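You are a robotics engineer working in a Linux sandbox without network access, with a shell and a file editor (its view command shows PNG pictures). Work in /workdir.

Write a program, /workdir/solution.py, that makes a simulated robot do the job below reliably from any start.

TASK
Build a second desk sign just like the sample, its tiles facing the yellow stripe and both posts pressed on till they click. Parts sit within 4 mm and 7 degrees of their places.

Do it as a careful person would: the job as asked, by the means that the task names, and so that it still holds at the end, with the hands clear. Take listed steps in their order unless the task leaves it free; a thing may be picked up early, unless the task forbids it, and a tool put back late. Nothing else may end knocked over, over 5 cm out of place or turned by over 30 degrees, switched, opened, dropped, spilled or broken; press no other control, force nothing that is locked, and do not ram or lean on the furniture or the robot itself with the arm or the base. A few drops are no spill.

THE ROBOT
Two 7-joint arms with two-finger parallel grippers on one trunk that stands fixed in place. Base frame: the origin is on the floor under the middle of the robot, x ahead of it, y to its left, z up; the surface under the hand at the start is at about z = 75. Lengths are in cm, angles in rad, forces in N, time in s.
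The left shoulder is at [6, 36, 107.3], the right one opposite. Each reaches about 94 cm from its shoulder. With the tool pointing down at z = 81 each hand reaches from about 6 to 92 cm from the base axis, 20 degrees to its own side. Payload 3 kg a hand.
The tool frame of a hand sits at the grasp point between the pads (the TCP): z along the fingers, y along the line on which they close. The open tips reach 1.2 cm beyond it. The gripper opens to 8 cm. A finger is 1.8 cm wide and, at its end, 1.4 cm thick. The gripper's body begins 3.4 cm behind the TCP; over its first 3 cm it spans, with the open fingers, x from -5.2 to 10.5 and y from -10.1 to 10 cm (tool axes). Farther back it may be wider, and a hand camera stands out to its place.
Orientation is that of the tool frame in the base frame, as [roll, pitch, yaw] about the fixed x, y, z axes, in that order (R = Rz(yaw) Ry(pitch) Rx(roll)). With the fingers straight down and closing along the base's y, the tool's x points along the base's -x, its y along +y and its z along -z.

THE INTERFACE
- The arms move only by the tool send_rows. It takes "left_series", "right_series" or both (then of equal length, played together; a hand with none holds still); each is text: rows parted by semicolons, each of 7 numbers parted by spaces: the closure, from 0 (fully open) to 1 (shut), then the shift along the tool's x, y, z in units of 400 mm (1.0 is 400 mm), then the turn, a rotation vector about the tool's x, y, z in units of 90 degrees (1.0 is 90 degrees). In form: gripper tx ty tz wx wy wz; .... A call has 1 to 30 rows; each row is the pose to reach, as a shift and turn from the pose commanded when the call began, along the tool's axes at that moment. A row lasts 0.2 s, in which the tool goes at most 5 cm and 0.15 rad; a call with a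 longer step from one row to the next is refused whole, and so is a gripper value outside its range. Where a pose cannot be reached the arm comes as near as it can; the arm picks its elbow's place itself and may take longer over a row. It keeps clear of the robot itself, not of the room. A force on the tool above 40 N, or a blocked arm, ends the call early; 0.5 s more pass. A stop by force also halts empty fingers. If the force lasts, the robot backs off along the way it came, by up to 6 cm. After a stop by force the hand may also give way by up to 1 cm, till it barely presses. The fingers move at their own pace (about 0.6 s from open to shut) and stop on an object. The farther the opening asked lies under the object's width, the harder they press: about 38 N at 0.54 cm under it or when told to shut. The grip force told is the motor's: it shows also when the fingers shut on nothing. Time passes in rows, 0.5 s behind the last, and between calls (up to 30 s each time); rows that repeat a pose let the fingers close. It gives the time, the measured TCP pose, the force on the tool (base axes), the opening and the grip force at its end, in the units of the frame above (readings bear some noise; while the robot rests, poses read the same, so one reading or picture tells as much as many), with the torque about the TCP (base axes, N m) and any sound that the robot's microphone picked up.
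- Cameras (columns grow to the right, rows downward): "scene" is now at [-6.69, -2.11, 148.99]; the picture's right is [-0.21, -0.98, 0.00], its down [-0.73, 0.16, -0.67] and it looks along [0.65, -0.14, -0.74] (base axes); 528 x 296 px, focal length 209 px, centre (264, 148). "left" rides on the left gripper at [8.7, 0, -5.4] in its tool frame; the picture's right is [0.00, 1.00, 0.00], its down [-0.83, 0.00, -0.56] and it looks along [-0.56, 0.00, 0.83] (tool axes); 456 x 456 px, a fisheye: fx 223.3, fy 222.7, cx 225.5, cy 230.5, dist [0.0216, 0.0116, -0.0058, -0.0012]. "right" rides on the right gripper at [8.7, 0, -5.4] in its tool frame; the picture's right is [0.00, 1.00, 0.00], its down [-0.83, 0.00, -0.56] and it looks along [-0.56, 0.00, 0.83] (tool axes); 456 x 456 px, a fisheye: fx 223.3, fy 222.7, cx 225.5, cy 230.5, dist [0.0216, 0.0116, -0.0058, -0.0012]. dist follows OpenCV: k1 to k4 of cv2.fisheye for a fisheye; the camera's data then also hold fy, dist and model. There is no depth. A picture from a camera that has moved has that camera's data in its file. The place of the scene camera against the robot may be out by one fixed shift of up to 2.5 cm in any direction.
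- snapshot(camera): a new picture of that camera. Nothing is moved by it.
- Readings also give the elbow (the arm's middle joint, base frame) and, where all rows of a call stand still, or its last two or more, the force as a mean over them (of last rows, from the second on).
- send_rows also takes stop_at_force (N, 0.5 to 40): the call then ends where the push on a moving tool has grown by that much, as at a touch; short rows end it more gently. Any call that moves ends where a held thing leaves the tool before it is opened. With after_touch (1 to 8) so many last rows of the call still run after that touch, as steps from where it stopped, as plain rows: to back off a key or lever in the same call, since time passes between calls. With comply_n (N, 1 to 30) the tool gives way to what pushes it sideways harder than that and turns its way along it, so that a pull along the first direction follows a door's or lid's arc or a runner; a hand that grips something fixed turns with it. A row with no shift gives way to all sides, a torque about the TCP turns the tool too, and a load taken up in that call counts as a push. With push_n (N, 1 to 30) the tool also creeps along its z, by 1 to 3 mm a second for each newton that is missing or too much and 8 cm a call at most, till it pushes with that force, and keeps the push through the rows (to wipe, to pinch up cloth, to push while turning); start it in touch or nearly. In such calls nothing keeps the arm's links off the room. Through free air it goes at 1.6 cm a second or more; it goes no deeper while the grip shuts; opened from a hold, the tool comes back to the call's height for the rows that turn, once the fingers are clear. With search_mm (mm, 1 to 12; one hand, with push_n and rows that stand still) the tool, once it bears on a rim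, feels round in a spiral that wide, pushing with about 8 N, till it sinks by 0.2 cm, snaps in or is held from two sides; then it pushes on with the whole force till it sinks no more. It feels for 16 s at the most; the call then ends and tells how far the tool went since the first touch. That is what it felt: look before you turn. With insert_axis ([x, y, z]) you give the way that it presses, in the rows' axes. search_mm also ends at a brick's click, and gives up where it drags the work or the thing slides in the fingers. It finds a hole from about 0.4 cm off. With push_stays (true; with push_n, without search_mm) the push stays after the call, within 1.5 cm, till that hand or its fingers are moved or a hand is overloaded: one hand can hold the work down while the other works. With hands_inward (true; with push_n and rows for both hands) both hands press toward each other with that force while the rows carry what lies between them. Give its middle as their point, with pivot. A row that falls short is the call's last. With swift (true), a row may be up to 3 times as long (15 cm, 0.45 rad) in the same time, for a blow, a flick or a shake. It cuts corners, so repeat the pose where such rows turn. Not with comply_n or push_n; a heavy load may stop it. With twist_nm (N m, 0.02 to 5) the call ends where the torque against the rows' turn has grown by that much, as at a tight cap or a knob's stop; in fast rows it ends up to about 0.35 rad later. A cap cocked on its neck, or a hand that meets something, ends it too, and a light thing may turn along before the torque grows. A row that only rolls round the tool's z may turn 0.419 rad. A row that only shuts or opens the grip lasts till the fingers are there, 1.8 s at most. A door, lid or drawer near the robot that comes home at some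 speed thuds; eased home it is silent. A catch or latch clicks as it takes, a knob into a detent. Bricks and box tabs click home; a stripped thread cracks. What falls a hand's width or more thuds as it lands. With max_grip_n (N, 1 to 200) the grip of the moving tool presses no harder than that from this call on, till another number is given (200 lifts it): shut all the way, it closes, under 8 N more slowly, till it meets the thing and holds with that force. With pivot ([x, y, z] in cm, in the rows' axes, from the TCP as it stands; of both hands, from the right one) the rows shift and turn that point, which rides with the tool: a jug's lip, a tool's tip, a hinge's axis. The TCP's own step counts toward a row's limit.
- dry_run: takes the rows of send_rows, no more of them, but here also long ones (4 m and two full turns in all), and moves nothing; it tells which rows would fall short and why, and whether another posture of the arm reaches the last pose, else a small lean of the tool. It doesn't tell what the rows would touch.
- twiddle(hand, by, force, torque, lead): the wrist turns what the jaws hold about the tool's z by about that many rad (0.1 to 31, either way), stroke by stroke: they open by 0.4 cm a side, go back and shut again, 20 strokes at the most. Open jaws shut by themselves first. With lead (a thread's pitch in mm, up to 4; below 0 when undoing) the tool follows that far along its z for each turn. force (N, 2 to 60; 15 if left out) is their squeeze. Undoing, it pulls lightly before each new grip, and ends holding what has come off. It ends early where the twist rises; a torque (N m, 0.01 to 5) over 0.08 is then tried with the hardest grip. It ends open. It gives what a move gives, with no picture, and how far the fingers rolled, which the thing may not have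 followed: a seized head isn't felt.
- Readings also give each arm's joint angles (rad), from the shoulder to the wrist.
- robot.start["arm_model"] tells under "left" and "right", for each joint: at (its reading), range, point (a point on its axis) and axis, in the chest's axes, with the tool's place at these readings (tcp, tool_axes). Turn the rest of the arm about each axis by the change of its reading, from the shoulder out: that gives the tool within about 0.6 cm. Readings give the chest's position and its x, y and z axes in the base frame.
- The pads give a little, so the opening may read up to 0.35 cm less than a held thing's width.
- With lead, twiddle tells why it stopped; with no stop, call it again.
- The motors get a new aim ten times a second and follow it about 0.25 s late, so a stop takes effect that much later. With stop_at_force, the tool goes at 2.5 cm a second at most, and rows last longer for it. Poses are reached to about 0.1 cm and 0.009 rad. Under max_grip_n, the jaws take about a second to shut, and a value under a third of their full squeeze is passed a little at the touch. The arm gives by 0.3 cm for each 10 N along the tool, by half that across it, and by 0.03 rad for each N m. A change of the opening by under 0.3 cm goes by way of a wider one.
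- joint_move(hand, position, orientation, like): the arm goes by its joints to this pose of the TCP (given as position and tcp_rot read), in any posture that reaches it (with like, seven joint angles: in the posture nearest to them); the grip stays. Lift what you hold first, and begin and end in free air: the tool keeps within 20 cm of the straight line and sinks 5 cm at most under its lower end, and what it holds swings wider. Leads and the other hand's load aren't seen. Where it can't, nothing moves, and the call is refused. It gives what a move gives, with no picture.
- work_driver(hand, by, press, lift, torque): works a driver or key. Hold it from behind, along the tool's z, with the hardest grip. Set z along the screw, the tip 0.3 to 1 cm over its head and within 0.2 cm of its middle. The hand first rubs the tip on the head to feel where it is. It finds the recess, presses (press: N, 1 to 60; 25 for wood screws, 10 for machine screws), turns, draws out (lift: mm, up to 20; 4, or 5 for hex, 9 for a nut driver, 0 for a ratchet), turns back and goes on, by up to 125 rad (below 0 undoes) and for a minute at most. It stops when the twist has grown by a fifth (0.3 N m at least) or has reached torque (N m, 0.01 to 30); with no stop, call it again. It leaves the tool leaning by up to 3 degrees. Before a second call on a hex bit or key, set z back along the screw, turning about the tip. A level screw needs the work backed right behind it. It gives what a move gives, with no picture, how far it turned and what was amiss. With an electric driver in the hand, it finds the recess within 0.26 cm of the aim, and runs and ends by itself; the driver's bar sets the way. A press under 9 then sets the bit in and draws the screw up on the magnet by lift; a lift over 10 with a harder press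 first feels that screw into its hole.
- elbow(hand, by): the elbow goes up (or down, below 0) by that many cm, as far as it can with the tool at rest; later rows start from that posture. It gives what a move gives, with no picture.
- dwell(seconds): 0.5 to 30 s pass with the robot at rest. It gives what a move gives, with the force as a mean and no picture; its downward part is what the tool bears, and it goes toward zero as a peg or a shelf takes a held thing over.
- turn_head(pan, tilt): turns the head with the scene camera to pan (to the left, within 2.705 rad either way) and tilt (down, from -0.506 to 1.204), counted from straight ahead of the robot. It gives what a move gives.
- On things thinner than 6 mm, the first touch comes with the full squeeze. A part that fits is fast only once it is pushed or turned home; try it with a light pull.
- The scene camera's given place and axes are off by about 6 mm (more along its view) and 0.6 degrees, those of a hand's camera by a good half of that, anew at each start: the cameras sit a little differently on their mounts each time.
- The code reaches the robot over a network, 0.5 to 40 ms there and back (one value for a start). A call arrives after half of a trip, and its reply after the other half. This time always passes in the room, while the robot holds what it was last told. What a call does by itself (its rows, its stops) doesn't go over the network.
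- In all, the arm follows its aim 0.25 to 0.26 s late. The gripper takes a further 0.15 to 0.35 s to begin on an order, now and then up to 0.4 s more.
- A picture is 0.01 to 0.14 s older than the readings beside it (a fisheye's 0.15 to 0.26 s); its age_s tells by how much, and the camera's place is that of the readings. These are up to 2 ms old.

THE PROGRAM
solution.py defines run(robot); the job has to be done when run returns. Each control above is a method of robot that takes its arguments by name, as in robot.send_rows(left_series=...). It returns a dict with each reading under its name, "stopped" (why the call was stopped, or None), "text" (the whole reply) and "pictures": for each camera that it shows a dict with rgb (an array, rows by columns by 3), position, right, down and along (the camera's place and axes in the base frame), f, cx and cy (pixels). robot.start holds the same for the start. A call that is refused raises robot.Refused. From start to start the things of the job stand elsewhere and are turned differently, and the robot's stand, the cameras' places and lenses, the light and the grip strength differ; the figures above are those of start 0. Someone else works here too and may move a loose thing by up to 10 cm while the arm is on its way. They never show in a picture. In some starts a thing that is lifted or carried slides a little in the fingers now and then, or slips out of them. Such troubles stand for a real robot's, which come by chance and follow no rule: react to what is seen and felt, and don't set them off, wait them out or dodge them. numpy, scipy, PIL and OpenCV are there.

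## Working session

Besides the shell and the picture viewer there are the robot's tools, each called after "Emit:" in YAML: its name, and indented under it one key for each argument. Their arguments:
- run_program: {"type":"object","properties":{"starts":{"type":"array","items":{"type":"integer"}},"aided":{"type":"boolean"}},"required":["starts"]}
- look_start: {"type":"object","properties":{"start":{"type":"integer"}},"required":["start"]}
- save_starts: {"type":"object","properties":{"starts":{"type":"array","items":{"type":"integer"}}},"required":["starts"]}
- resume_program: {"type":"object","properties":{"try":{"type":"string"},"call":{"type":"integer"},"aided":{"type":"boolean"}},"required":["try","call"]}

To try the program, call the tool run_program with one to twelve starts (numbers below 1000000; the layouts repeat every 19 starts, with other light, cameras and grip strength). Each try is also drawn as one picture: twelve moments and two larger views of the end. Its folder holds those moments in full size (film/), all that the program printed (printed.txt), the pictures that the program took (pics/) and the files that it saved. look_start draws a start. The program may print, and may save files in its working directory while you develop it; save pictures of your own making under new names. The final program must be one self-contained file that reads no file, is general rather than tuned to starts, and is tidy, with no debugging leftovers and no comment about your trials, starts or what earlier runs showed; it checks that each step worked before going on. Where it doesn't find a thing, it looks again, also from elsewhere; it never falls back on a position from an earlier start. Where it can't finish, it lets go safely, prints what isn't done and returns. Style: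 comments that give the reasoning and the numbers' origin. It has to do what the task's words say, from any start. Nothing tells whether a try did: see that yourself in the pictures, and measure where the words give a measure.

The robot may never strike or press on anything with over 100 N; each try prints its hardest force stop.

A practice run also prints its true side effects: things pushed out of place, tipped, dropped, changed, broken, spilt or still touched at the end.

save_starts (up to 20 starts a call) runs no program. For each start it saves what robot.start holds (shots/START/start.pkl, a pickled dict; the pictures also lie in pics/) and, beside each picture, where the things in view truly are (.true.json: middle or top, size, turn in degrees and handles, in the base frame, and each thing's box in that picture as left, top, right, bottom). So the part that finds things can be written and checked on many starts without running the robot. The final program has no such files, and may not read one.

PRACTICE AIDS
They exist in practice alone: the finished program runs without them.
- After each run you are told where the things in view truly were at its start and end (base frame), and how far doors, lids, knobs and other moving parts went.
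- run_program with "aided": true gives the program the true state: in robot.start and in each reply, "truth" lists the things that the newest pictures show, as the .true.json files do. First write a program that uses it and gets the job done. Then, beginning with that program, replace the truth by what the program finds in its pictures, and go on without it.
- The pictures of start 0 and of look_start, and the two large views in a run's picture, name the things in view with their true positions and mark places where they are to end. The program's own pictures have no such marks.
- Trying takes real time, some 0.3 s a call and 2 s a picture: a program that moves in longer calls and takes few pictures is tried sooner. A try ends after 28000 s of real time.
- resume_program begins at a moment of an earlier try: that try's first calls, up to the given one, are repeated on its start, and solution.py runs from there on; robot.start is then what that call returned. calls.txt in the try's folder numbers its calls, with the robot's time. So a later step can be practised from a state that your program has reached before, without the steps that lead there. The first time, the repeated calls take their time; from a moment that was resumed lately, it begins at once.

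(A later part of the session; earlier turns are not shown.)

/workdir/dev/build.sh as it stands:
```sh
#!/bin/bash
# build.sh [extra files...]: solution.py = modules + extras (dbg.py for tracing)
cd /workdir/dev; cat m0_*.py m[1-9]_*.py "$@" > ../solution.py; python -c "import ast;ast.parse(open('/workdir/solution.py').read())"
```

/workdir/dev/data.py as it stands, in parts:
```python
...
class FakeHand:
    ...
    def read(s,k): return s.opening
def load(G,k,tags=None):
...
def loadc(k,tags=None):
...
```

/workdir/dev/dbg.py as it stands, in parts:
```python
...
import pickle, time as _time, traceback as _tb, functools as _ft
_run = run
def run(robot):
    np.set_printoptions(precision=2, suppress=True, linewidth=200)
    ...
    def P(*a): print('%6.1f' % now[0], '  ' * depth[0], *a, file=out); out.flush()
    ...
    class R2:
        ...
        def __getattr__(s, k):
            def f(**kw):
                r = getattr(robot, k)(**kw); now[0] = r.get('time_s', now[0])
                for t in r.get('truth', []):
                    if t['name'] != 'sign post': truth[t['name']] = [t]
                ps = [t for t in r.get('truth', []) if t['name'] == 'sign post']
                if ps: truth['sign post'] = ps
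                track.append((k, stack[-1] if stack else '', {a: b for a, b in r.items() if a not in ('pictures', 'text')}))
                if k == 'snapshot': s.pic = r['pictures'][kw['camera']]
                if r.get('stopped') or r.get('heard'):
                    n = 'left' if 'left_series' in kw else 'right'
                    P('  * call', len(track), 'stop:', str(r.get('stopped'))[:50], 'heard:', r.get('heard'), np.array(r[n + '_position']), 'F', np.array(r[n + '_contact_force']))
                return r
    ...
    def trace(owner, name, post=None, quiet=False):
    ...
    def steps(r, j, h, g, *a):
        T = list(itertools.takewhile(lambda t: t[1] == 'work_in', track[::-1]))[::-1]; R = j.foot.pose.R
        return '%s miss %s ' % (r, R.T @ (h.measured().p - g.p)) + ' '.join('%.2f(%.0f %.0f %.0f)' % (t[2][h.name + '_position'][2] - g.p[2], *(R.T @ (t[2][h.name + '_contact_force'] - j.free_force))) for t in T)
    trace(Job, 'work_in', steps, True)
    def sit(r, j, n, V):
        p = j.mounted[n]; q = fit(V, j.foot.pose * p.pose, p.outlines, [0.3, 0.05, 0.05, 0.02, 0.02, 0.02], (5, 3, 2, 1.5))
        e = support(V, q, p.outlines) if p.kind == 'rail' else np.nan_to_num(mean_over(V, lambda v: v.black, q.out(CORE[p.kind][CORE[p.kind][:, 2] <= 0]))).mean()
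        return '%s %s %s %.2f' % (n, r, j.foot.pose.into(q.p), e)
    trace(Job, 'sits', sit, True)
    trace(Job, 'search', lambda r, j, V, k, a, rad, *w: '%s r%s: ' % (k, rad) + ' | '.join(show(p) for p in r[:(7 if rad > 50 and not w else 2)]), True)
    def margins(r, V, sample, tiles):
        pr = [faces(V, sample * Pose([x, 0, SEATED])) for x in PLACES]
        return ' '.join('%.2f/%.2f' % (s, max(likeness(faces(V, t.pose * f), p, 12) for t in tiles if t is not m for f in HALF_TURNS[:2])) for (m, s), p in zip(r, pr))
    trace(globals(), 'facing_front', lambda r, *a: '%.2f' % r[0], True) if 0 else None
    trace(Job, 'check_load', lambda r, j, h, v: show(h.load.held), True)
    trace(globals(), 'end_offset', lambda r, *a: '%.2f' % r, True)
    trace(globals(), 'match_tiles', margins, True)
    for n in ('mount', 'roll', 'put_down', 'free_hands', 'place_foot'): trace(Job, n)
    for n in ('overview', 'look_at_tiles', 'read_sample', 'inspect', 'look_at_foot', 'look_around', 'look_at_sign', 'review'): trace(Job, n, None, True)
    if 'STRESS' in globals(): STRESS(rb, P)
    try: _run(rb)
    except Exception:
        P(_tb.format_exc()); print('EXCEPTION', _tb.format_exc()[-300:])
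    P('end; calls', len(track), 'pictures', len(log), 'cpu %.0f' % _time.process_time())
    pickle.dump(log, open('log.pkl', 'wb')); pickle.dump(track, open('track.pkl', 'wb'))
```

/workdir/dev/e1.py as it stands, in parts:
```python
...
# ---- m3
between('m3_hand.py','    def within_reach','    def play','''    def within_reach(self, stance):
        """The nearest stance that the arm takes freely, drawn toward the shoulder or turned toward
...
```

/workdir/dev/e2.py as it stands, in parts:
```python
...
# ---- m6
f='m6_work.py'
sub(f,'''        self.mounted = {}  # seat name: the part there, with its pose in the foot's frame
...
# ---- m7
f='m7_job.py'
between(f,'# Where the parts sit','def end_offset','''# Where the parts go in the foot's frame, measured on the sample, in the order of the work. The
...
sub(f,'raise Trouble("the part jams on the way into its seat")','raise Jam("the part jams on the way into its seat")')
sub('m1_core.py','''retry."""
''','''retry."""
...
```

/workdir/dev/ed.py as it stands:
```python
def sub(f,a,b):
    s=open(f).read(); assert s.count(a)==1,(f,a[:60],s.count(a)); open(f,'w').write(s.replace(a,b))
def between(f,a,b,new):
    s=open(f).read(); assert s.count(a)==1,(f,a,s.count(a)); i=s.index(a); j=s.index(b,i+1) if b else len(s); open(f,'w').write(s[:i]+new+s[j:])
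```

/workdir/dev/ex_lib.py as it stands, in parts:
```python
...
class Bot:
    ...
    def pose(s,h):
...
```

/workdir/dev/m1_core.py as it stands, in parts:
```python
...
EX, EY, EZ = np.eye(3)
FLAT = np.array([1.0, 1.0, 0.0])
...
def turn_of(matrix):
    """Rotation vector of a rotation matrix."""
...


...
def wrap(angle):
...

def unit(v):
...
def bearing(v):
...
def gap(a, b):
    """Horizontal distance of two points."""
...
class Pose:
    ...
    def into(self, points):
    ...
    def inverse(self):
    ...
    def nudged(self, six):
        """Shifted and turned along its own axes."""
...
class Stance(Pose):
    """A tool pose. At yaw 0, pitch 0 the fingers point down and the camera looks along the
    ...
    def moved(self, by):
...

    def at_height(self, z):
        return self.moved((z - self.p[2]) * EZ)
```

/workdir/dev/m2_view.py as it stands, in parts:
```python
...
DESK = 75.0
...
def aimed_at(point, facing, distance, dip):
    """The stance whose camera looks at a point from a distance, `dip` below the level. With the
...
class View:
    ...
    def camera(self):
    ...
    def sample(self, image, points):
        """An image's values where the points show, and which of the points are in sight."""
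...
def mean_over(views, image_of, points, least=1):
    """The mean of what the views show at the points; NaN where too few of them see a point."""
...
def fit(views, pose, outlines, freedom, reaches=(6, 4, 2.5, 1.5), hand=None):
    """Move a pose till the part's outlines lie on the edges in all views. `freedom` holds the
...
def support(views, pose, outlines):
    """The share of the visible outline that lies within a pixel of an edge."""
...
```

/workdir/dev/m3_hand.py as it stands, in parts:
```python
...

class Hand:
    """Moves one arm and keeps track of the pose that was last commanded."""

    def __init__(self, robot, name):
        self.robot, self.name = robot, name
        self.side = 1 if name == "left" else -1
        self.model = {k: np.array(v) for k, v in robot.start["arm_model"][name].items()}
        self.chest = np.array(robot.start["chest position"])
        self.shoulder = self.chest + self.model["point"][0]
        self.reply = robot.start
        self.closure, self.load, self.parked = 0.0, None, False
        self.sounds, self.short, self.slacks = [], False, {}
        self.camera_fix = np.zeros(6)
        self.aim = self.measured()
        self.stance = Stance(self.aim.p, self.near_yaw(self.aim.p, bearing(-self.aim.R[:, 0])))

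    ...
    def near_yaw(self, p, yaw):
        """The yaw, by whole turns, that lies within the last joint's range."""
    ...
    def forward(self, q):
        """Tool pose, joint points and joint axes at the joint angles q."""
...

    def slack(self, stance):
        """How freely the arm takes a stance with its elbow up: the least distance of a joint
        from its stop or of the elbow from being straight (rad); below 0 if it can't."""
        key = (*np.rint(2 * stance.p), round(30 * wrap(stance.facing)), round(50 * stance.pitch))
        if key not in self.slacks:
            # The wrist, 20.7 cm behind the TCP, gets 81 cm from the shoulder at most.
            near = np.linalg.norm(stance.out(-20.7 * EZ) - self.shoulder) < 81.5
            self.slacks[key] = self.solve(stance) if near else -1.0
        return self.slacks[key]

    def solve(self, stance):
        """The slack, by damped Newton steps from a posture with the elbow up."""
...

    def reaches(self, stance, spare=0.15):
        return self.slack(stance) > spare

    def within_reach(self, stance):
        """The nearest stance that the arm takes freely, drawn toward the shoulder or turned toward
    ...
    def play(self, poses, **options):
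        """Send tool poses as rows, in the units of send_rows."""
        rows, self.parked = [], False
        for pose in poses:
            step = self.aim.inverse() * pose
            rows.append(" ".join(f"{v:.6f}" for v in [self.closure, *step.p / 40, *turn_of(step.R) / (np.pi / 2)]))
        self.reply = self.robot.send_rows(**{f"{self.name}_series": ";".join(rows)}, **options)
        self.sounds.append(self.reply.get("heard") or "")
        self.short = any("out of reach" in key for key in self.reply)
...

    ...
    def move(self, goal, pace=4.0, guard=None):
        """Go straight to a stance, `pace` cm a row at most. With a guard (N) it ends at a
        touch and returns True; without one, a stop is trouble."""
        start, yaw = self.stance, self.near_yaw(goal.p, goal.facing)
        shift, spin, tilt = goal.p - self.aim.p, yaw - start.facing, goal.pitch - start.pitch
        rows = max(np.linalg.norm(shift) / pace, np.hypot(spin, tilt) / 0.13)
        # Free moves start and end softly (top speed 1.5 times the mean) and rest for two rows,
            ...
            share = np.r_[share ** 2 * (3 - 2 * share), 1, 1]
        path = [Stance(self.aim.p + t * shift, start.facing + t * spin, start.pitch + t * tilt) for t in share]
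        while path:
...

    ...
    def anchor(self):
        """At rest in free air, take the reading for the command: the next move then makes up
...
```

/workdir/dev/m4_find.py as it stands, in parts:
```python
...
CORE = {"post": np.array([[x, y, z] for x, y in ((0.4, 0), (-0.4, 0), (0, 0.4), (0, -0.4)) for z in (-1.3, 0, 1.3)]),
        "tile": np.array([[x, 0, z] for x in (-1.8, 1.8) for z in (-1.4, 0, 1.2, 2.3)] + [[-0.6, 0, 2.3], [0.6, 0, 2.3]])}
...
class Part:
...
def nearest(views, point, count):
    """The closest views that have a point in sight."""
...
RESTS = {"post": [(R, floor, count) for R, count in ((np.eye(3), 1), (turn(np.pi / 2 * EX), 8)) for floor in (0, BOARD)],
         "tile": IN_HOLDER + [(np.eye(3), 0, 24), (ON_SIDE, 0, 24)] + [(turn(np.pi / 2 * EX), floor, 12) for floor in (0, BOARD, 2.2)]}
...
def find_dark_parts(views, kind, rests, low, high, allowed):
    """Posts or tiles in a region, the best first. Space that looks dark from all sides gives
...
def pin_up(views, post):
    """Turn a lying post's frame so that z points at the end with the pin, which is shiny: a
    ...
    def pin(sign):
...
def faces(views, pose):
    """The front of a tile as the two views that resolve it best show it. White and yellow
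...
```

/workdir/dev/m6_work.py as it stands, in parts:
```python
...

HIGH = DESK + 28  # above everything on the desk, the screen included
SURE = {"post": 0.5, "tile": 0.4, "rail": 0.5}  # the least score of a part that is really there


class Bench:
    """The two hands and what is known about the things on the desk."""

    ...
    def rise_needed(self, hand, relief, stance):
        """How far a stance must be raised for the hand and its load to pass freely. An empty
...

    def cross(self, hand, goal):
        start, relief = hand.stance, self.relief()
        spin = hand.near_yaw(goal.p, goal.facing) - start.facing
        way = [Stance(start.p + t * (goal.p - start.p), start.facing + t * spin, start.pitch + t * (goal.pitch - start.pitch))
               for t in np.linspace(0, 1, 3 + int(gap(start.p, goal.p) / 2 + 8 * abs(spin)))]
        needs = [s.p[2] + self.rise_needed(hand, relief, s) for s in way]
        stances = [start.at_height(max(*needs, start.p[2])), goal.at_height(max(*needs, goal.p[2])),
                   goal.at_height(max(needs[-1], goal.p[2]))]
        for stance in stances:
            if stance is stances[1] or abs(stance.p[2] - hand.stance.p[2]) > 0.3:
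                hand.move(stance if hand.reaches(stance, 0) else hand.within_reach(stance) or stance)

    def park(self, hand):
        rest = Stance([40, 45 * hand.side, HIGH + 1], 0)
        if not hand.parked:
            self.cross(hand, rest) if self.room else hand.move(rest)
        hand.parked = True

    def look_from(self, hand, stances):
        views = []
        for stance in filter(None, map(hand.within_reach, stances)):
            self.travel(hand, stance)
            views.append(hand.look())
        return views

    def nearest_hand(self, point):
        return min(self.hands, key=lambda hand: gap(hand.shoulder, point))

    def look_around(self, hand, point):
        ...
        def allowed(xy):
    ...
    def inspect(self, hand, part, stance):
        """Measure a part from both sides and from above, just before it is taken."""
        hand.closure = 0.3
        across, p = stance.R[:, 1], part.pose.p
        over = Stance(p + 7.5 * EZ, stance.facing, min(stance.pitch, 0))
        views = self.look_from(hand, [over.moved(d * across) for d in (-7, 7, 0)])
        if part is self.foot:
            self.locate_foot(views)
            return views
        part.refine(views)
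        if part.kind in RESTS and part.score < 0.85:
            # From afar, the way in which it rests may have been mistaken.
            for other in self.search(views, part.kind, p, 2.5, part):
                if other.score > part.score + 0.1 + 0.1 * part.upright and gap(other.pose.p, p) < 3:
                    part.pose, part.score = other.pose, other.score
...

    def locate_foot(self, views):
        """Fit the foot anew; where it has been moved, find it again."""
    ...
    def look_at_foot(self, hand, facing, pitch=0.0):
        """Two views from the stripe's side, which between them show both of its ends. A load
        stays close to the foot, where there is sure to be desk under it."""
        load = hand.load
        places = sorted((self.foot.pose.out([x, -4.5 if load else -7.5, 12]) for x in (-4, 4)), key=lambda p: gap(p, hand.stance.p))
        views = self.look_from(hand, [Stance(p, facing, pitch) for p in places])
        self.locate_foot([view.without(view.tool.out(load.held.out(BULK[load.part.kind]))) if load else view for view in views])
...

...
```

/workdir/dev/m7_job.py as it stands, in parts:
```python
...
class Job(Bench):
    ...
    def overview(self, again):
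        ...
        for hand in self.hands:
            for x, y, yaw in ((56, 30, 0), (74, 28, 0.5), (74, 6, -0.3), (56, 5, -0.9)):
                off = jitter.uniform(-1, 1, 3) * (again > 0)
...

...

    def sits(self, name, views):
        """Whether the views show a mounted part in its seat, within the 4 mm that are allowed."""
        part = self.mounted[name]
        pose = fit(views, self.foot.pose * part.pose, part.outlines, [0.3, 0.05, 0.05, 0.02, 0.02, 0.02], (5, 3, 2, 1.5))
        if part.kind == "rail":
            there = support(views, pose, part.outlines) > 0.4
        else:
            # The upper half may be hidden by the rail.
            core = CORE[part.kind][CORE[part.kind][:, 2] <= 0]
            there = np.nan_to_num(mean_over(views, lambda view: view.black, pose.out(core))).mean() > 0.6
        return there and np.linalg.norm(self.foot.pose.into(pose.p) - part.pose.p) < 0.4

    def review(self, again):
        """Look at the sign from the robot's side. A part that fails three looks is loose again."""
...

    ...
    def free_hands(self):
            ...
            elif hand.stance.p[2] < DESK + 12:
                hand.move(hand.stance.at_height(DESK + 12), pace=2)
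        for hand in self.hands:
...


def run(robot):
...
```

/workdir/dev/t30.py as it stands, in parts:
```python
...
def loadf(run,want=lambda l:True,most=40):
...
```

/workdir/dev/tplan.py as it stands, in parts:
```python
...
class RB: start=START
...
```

View /tmp/a.png

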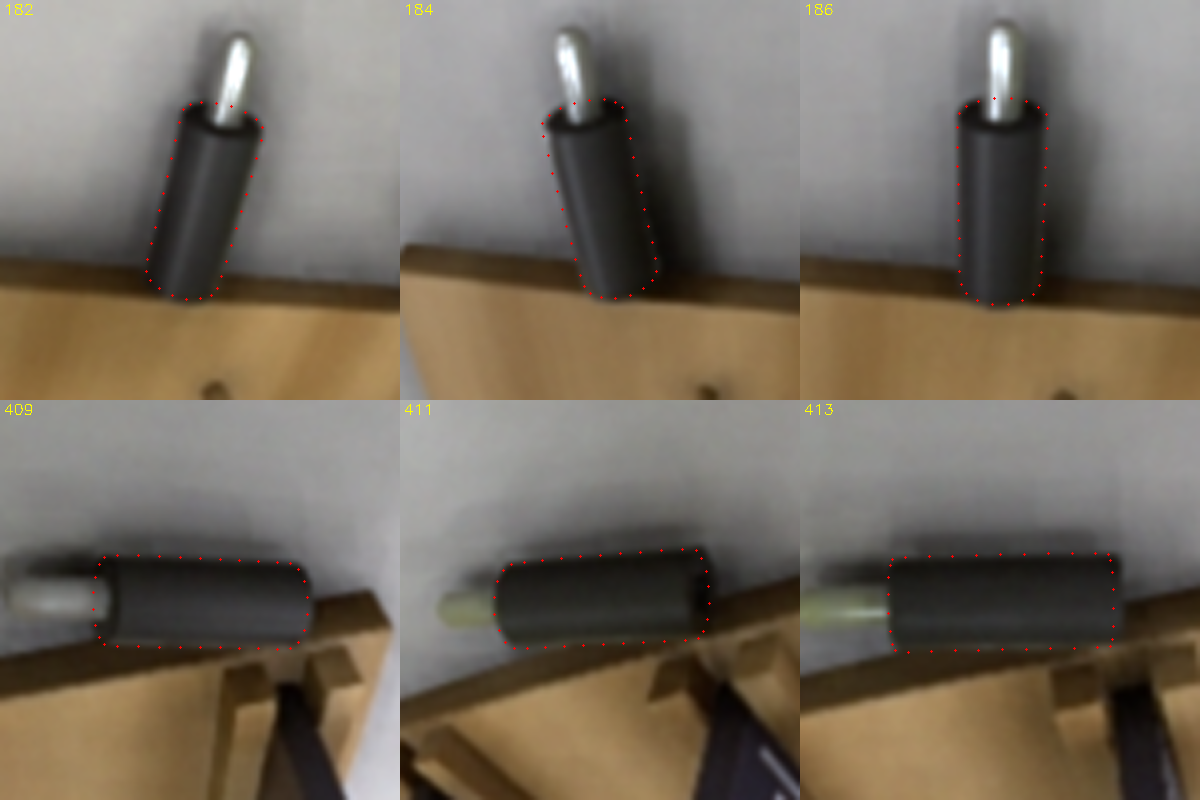

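```bash
cd /workdir/dev; python - <<'E'
import pickle,glob,numpy as np
np.set_printoptions(precision=1,suppress=True,linewidth=200)
for d in sorted(glob.glob('/workdir/runs/015*')):
    T=pickle.load(open(d+'/track.pkl','rb'))
    for h in('left','right'):
        q=np.array([r[h+'_joint angles'] for k,s,r in T if h+'_position' in r]); e=np.array([r[h+'_elbow'] for k,s,r in T if h+'_position' in r])
        print(d[-2:],h[0],'q3',np.array([q[i*len(q)//12:(i+1)*len(q)//12,2][np.abs(q[i*len(q)//12:(i+1)*len(q)//12,2]).argmax()] for i in range(12)]),'elbow z min',e[:,2].min())
E
python - <<'E'
import sys; sys.path.insert(0,'/workdir/dev')
from ed import *
between('/workdir/dev/m4_find.py','def pin_up','# ------','''def pin_up(views, post):
    """Turn a lying post's frame so that z points at the end with the pin. The middle of that end
    shows the light pin (0.6 or more), the middle of the other one a black hole (0.25)."""
    lightness = {1: [], -1: []}
    for view in nearest(views, post.pose.p, 6):
        eye = unit(post.pose.into(view.camera.p))
        end = int(np.sign(eye[2]))
        if abs(eye[2]) > 0.25:
            # Points on the axis that have the end face behind them.
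            out = 1.8 + np.linspace(0, 0.5, 5) * min(1.5, abs(eye[2]) / np.hypot(*eye[:2]))
            lightness[end].append(view.sample(view.shades["metal"], post.pose.out(end * out[:, None] * EZ))[0].max())
    if np.median(lightness[-1] or [0.42]) > np.median(lightness[1] or [0.42]):
        post.pose = post.pose.nudged([0, 0, 0, np.pi, 0, 0])
    return lightness


''')
E
cat > t35.py <<'E'
exec(open('t30.py').read())
def test(name,V):
    T=[t for t in V[-1].truth['sign post'] if t['tilt']>80]
    for t in T[:1]:
        c=np.array(t['centre']); f=find_dark_parts(V,'post',RESTS['post'][2:],c-5,c+5,lambda xy:np.linalg.norm(xy-c[:2],axis=-1)<3)
        if not f: print(name,'none'); continue
        p=f[0]; sg=np.sign(p.pose.into(c)[2]); L=pin_up(V,p); print(name,'%.2f'%p.score,'OK' if p.pose.into(c)[2]>0 else 'WRONG','pin',np.array(L[sg]),'hole',np.array(L[-sg]))
for run in('015_start78','015_start84','014_start65','014_start59'):
    V=loadf(run,lambda l:(l['tag'].endswith('inspect') or l['tag'].endswith('look_around')) and any(t['tilt']>80 and gap(t['centre'],l['tool'][0])<9 for t in l['truth'].get('sign post',[])),60)
    for tag,g in itertools.groupby(enumerate(V),lambda iv:(iv[1].tag,sum(np.diff([v.t for v in V[:iv[0]+1]])>9))):
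        g=[v for i,v in g]
        if len(g)>1: test('%s %s %.0f'%(run[-2:],tag[0][-7:],g[0].t),g)
for k in(2,17): test(k,loadc(k,['survey']))
E
python t35.py
```

```text
76 l q3 [0.8 0.1 0.4 0.4 0.4 0.3 1.1 2.4 2.2 2.2 2.2 2.1] elbow z min 108.61
76 r q3 [1.  1.1 2.3 2.3 2.3 2.2 2.2 2.1 2.1 2.1 2.2 2.2] elbow z min 106.98
77 l q3 [0.9 1.1 1.2 1.2 2.3 2.2 2.1 2.1 2.1 2.1 2.1 2.1] elbow z min 105.54
77 r q3 [2.3 2.3 2.3 2.3 2.4 2.3 2.3 2.2 2.2 2.2 2.2 2.2] elbow z min 107.35
78 l q3 [1.2 0.9 0.6 1.3 2.2 2.2 2.3 2.3 2.2 2.1 2.1 2.1] elbow z min 111.42
78 r q3 [ 2.2  2.2  0.8 -0.6  0.6  0.8 -0.7 -2.4 -2.5 -0.9 -2.5 -1.8] elbow z min 106.19
82 l q3 [-0.2  0.3 -0.1  0.5 -0.3 -0.3 -0.3 -0.4  0.7  0.6  0.6  0.6] elbow z min 116.31
82 r q3 [-0.2 -0.2  1.2  2.3  2.3  2.4  2.3  2.3  2.4  2.3  2.3  2.3] elbow z min 119.22
84 l q3 [0.6 0.5 2.3 2.2 1.2 1.2 2.4 2.4 2.3 2.2 0.3 0.3] elbow z min 106.72
84 r q3 [2.2 2.5 2.4 2.5 0.8 0.8 2.4 2.5 2.3 2.2 2.4 2.5] elbow z min 107.41
86 l q3 [0.7 0.1 0.3 0.4 0.6 0.9 1.  2.3 2.2 2.2 2.2 2.2] elbow z min 108.03
86 r q3 [2.3 2.3 2.2 2.2 2.2 2.2 2.2 2.1 2.1 2.1 2.1 2.1] elbow z min 102.2
78 inspect 182 0.56 OK pin [0.88 0.81 1.16] hole []
78 inspect 221 0.80 OK pin [] hole [0.16 0.14 0.2 ]
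78 inspect 409 0.33 WRONG pin [0.18 0.21] hole []
78 inspect 486 0.55 OK pin [0.4] hole [0.23]
78 _around 560 0.69 OK pin [0.51 0.45] hole [0.37]
78 _around 587 0.78 OK pin [] hole [0.21]
78 inspect 646 0.46 OK pin [0.43] hole [0.32]
78 _around 726 0.98 OK pin [] hole [0.22]
78 inspect 793 0.72 OK pin [0.7  0.78 0.64] hole []
78 inspect 889 0.73 OK pin [0.42] hole [0.35]
78 _around 972 0.87 OK pin [0.8] hole []
78 inspect 991 0.79 OK pin [] hole [0.1  0.13 0.23]
84 _around 475 0.82 OK pin [] hole [0.24]
84 inspect 494 0.92 OK pin [] hole [0.15 0.19 0.21]
59 inspect 127 0.80 WRONG pin [] hole [0.68 0.62 0.7 ]
59 inspect 162 0.95 OK pin [] hole [0.24 0.18 0.15]
59 inspect 205 0.80 OK pin [0.64 0.56 0.73] hole []
59 inspect 247 0.95 OK pin [] hole [0.19 0.23 0.19]
2 0.92 OK pin [0.65 0.67 1.04 0.98] hole []
17 0.82 OK pin [0.62 0.71 0.96 1.03] hole []
```

```bash
cd /workdir/dev
cat > e3.py <<'E'
from ed import *
f='m3_hand.py'
sub(f,'''class Hand:''','''HIGH = DESK + 28  # above everything on the desk, the screen included
# Where the left hand waits: clear of the work, and so far out that its upper arm leans forward.
REST = np.array([65, 50, HIGH])


class Hand:''')
between(f,'    def slack','    def reaches','''    def posture(self, stance):
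        """Joint angles for a stance, by damped Newton steps from a posture with the elbow up."""
        azimuth = bearing(stance.p - self.shoulder)
        yaw = self.near_yaw(stance.p, stance.facing)
        q = np.array([-self.side * azimuth, 0.4, 0.0, 1.8, 0.0, 0.95, self.side * (yaw - azimuth)])
        for _ in range(30):
            tool, points, axes = self.forward(q)
            # Lengths count in units of 30 cm, so that they weigh about as much as angles.
            miss = np.r_[(stance.p - tool.p) / 30, turn_of(stance.R @ tool.R.T)]
            if np.linalg.norm(miss) < 2e-3:
                return q
            J = np.vstack([np.cross(axes, tool.p - points).T / 30, axes.T])
            J[:, 2] *= 0.2
            step = J.T @ np.linalg.solve(J @ J.T + 1e-3 * np.eye(6), miss)
            step[2] *= 0.2
            q = q + step / max(1.0, np.abs(step).max() / 0.5)
        return None

    def slack(self, stance):
        """How freely the arm takes a stance: the least distance of a joint from its stop or of
        the elbow from being straight, which it is at 0.47 (rad); below 0 if it can't."""
        key = (*np.rint(2 * stance.p), round(30 * wrap(stance.facing)), round(50 * stance.pitch))
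        if key not in self.slacks:
            # The wrist, 20.7 cm behind the TCP, gets 81 cm from the shoulder at most. Each hand is
            # 20 cm wide, and the other one is at rest.
            wrist, other = stance.out(-20.7 * EZ), REST * [1, -self.side, 1]
            free = np.linalg.norm(wrist - self.shoulder) < 81.5 and min(gap(wrist, other), gap(stance.p, other)) > 26
            q, (low, high) = self.posture(stance) if free else None, self.model["range"].T
            self.slacks[key] = -1.0 if q is None else min((q - low).min(), (high - q).min(), q[3] - 0.47)
        return self.slacks[key]

    @property
    def twisted(self):
        """When the upper arm passes through the vertical, the shoulder may come out half a turn
        round, next to its stop."""
        return abs(self.read("joint angles")[2]) > 1.2

    def untwist(self):
        self.reply = self.robot.joint_move(hand=self.name, position=self.read("position"), orientation=self.read("tcp_rot"),
                                           like=self.posture(self.stance).tolist())
        self.anchor()

''')
f='m6_work.py'
sub(f,'HIGH = DESK + 28  # above everything on the desk, the screen included\n','')
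between(f,'    def cross','    def look_from','''    def cross(self, hand, goal):
        start, relief = hand.stance, self.relief()
        goal = Stance(goal.p, hand.near_yaw(goal.p, goal.facing), goal.pitch)
        inward, routes = unit((hand.shoulder - (start.p + goal.p) / 2) * FLAT), []
        # A leaning hand that turns takes the wrist round a wide arc; near full stretch it draws in for that.
        for bend in (0, 4, 8, 14):
            stops = [start, start.moved(bend * inward), goal.moved(bend * inward), goal]
            way = [a.toward(b, t) for a, b in zip(stops, stops[1:])
                   for t in np.linspace(0, 1, 2 + int(gap(a.p, b.p) / 2 + 8 * abs(b.facing - a.facing)))]
            needs = [s.p[2] + self.rise_needed(hand, relief, s) for s in way]
            stops = [s.at_height(max(*needs, s.p[2])) for s in stops] + [goal.at_height(max(needs[-1], goal.p[2]))]
            routes.append((sum(not hand.reaches(s.at_height(max(*needs, s.p[2])), 0.05) for s in way), stops))
            if routes[-1][0] == 0:
                break
        for stance in min(routes, key=first)[1]:
            step = hand.stance.inverse() * stance
            if np.linalg.norm(step.p) + 30 * np.linalg.norm(turn_of(step.R)) > 0.3 or hand.closure != hand.ordered:
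                hand.move(stance if hand.reaches(stance, 0) else hand.within_reach(stance) or stance)

    def park(self, hand):
        rest = Stance(REST * [1, hand.side, 1], 0)
        if not hand.parked:
            self.cross(hand, rest) if self.room else hand.move(rest)
            if hand.twisted:
                hand.untwist()
        hand.parked = True

''')
sub('m3_hand.py','self.closure, self.load, self.parked = 0.0, None, False','self.closure, self.ordered, self.load, self.parked = 0.0, 0.0, None, False')
sub('m3_hand.py','rows, self.parked = [], False','rows, self.parked, self.ordered = [], False, self.closure')
sub('m3_hand.py','''        start, yaw = self.stance, self.near_yaw(goal.p, goal.facing)
        shift, spin, tilt = goal.p - self.aim.p, yaw - start.facing, goal.pitch - start.pitch
        rows = max(np.linalg.norm(shift) / pace, np.hypot(spin, tilt) / 0.13)''','''        start = Stance(self.aim.p, self.stance.facing, self.stance.pitch)
        goal = Stance(goal.p, self.near_yaw(goal.p, goal.facing), goal.pitch)
        rows = max(np.linalg.norm(goal.p - start.p) / pace, np.hypot(goal.facing - start.facing, goal.pitch - start.pitch) / 0.13)''')
sub('m3_hand.py','path = [Stance(self.aim.p + t * shift, start.facing + t * spin, start.pitch + t * tilt) for t in share]','path = [start.toward(goal, t) for t in share]')
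sub('m1_core.py','''    def at_height(self, z):''','''    def toward(self, other, share):
        return Stance(self.p + share * (other.p - self.p), self.facing + share * (other.facing - self.facing),
                      self.pitch + share * (other.pitch - self.pitch))

    def at_height(self, z):''')
sub(f,'''        hand.closure = 0.3
        across, p''','''        if hand.twisted:
            self.park(hand)
        hand.closure = 0.3
        across, p''')
sub(f,'''        if part is self.foot:
            self.locate_foot(views)
            return views
''','''        if part is self.foot:
            self.locate_foot(views)
            return views
        if part.kind == "post" and not part.upright:
            # Its two ends are told apart by their faces.
            way = bearing(part.pose.R[:, 2])
            views += self.look_from(hand, [aimed_at(p, facing, 17, 0.8) for facing in (way, way + np.pi)])
''')
sub(f,'''        """Two views from the stripe's side, which between them show both of its ends. A load
        stays close to the foot, where there is sure to be desk under it."""
        load = hand.load
        places = sorted((self.foot.pose.out([x, -4.5 if load else -7.5, 12]) for x in (-4, 4)), key=lambda p: gap(p, hand.stance.p))
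''','''        """Two views from the stripe's side, which between them show both of its ends. A small load
        stays close to the foot, where there is sure to be desk under it; the rail would hide the stripe."""
        load = hand.load
        y = -4.5 if load and load.part.kind != "rail" else -7.5
        places = sorted((self.foot.pose.out([x, y, 12]) for x in (-4, 4)), key=lambda p: gap(p, hand.stance.p))
''')
between('m4_find.py','def pin_up','# ------','''def pin_up(views, post):
    """Turn a lying post's frame so that z points at the end with the pin. The middle of that end
    shows the light pin (0.4 or more), the middle of the other one a black hole (0.2)."""
    lightness = {1: [], -1: []}
    for view in nearest(views, post.pose.p, 6):
        eye = unit(post.pose.into(view.camera.p))
        end = 1 if eye[2] > 0 else -1
        # Points on the axis that have the end face behind them. Wood in front of it is reddish.
        out = 1.8 + np.linspace(0, 0.5, 5) * min(1.5, abs(eye[2]) / np.hypot(*eye[:2]))
        red, green, _ = view.sample(view.rgb, post.pose.out(end * out[:, None] * EZ))[0].T
        if abs(eye[2]) > 0.25 and (red - green).max() < 0.07:
            lightness[end].append(green.max())
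    if np.median(lightness[-1] or [0.38]) > np.median(lightness[1] or [0.38]):
        post.pose = post.pose.nudged([0, 0, 0, np.pi, 0, 0])
    return lightness


''')
f='m7_job.py'
sub(f,'((56, 30, 0), (74, 28, 0.5), (74, 6, -0.3), (56, 5, -0.9))','((60, 28, 0), (74, 28, 0.5), (74, 6, -0.3), (56, 5, -0.9))')
between(f,'    def sits','    def review','''    def sits(self, name, views):
        """Whether the views show a mounted part in its seat, within the 4 mm that are allowed."""
        part = self.mounted[name]
        seat = self.foot.pose * part.pose
        if part.kind == "rail":
            pose = fit(views, seat, part.outlines, [0.3, 0.05, 0.1, 0.02, 0.02, 0.02], (5, 3, 2, 1.5))
            return support(views, pose, part.outlines) > 0.4 and np.linalg.norm(pose.p - seat.p) < 0.4
        # The core lies 4 mm inside the part; its upper half may be hidden by the rail.
        core = CORE[part.kind][CORE[part.kind][:, 2] <= 0]
        return np.nan_to_num(mean_over(views, lambda view: view.black, seat.out(core))).mean() > 0.65

''')
sub(f,'''                hand.move(hand.stance.at_height(DESK + 12), pace=2)''','''                above = hand.stance.at_height(DESK + 12)
                hand.move(above if hand.reaches(above, 0) else hand.within_reach(above) or above, pace=2)''')
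between('dbg.py','    def sit(r','    trace(Job, \'sits\'','''    def sit(r, j, n, V):
        p = j.mounted[n]; q = j.foot.pose * p.pose
        if p.kind == 'rail': q = fit(V, q, p.outlines, [0.3, 0.05, 0.1, 0.02, 0.02, 0.02], (5, 3, 2, 1.5)); return '%s %s %s %.2f' % (n, r, j.foot.pose.into(q.p), support(V, q, p.outlines))
        return '%s %s %.2f' % (n, r, np.nan_to_num(mean_over(V, lambda v: v.black, q.out(CORE[p.kind][CORE[p.kind][:, 2] <= 0]))).mean())
    trace(Hand, 'untwist', lambda r, h: np.array(h.read('joint angles')))
    trace(globals(), 'pin_up', lambda r, *a: '%s %s' % (np.array(r[1]), np.array(r[-1])), True)
''')
sub('dbg.py',"                if r.get('stopped') or r.get('heard'):","                for key in r:\n                    if 'out of reach' in key: P('  * reach', r[key], np.array(r[key.split()[0] + '_position']))\n                if (r.get('stopped') and 'as was asked' not in r['stopped']) or r.get('heard'):")
E
python e3.py; ./build.sh dbg.py; python t35.py | grep -c OK;  python t35.py | grep WRONG; python - <<'E'
exec(open('/workdir/dev/tplan.py').read().split("if __name__")[0])
h=Hand(RB,'left')
for s in [Stance(REST,0),Stance([60,28,HIGH],0,.25),Stance([56,5,HIGH],-.9,.25),Stance([41,8,88],0),Stance([51,29,86],1.5)]: print(h.posture(s),h.slack(s))
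E
cat > sm.sh <<'E'
#!/bin/bash
# sm.sh RUNPREFIX: one-line-per-start summary
for d in /workdir/runs/$1_start*; do echo "$(basename $d | sed 's/.*start//'): $(tail -1 $d/out.txt | cut -c1-7) untw$(grep -c ' untwist [lr]' $d/out.txt) $(grep '!! TROUBLE' $d/out.txt | sed -E 's/ *!! TROUBLE (the )?/ /; s/^ *//; s/\.[0-9] +/ /' | cut -c1-42 | tr '\n' '|')"; done
E
chmod +x sm.sh
```

```text
18
78 inspect 409 0.33 WRONG pin [0.18 0.21] hole []
59 inspect 127 0.80 WRONG pin [] hole []
[-0.23  0.21 -0.    1.9  -0.    1.03 -0.23] 1.1341456495975726
[0.14 0.18 0.   1.91 0.03 1.3  0.12] 1.1255670330804626
[ 0.58  0.3  -0.    1.74 -0.08  1.34 -0.29] 1.2731895639894295
[ 0.67  0.06 -0.    2.57 -0.    0.5   0.67] 0.4630124614205724
[ 0.15  0.13 -0.    2.55 -0.    0.46  1.65] 0.4225232061275588
```

```bash
cd /workdir/dev; python - <<'E'
from ed import *
sub('dbg.py',"    if 'STRESS' in globals()","""    said = []
    def print2(*a, **k):
        if k: return _print(*a, **k)
        said.append(a[0])
        if 'Looking' not in a[0]: _print(*a)
        if len(said) > 3 and len(set(said[-4:])) == 1 and 'sli' not in a[0]: raise RuntimeError('repeats: ' + a[0])
    globals()['print'] = print2
    if 'STRESS' in globals()""")
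sub('dbg.py','_run = run\n','_run = run; _print = print\n')
sub('dbg.py',"_tb.format_exc()[-300:]","_tb.format_exc()[-120:]")
E
./build.sh dbg.py
```

```text
(no output)
```

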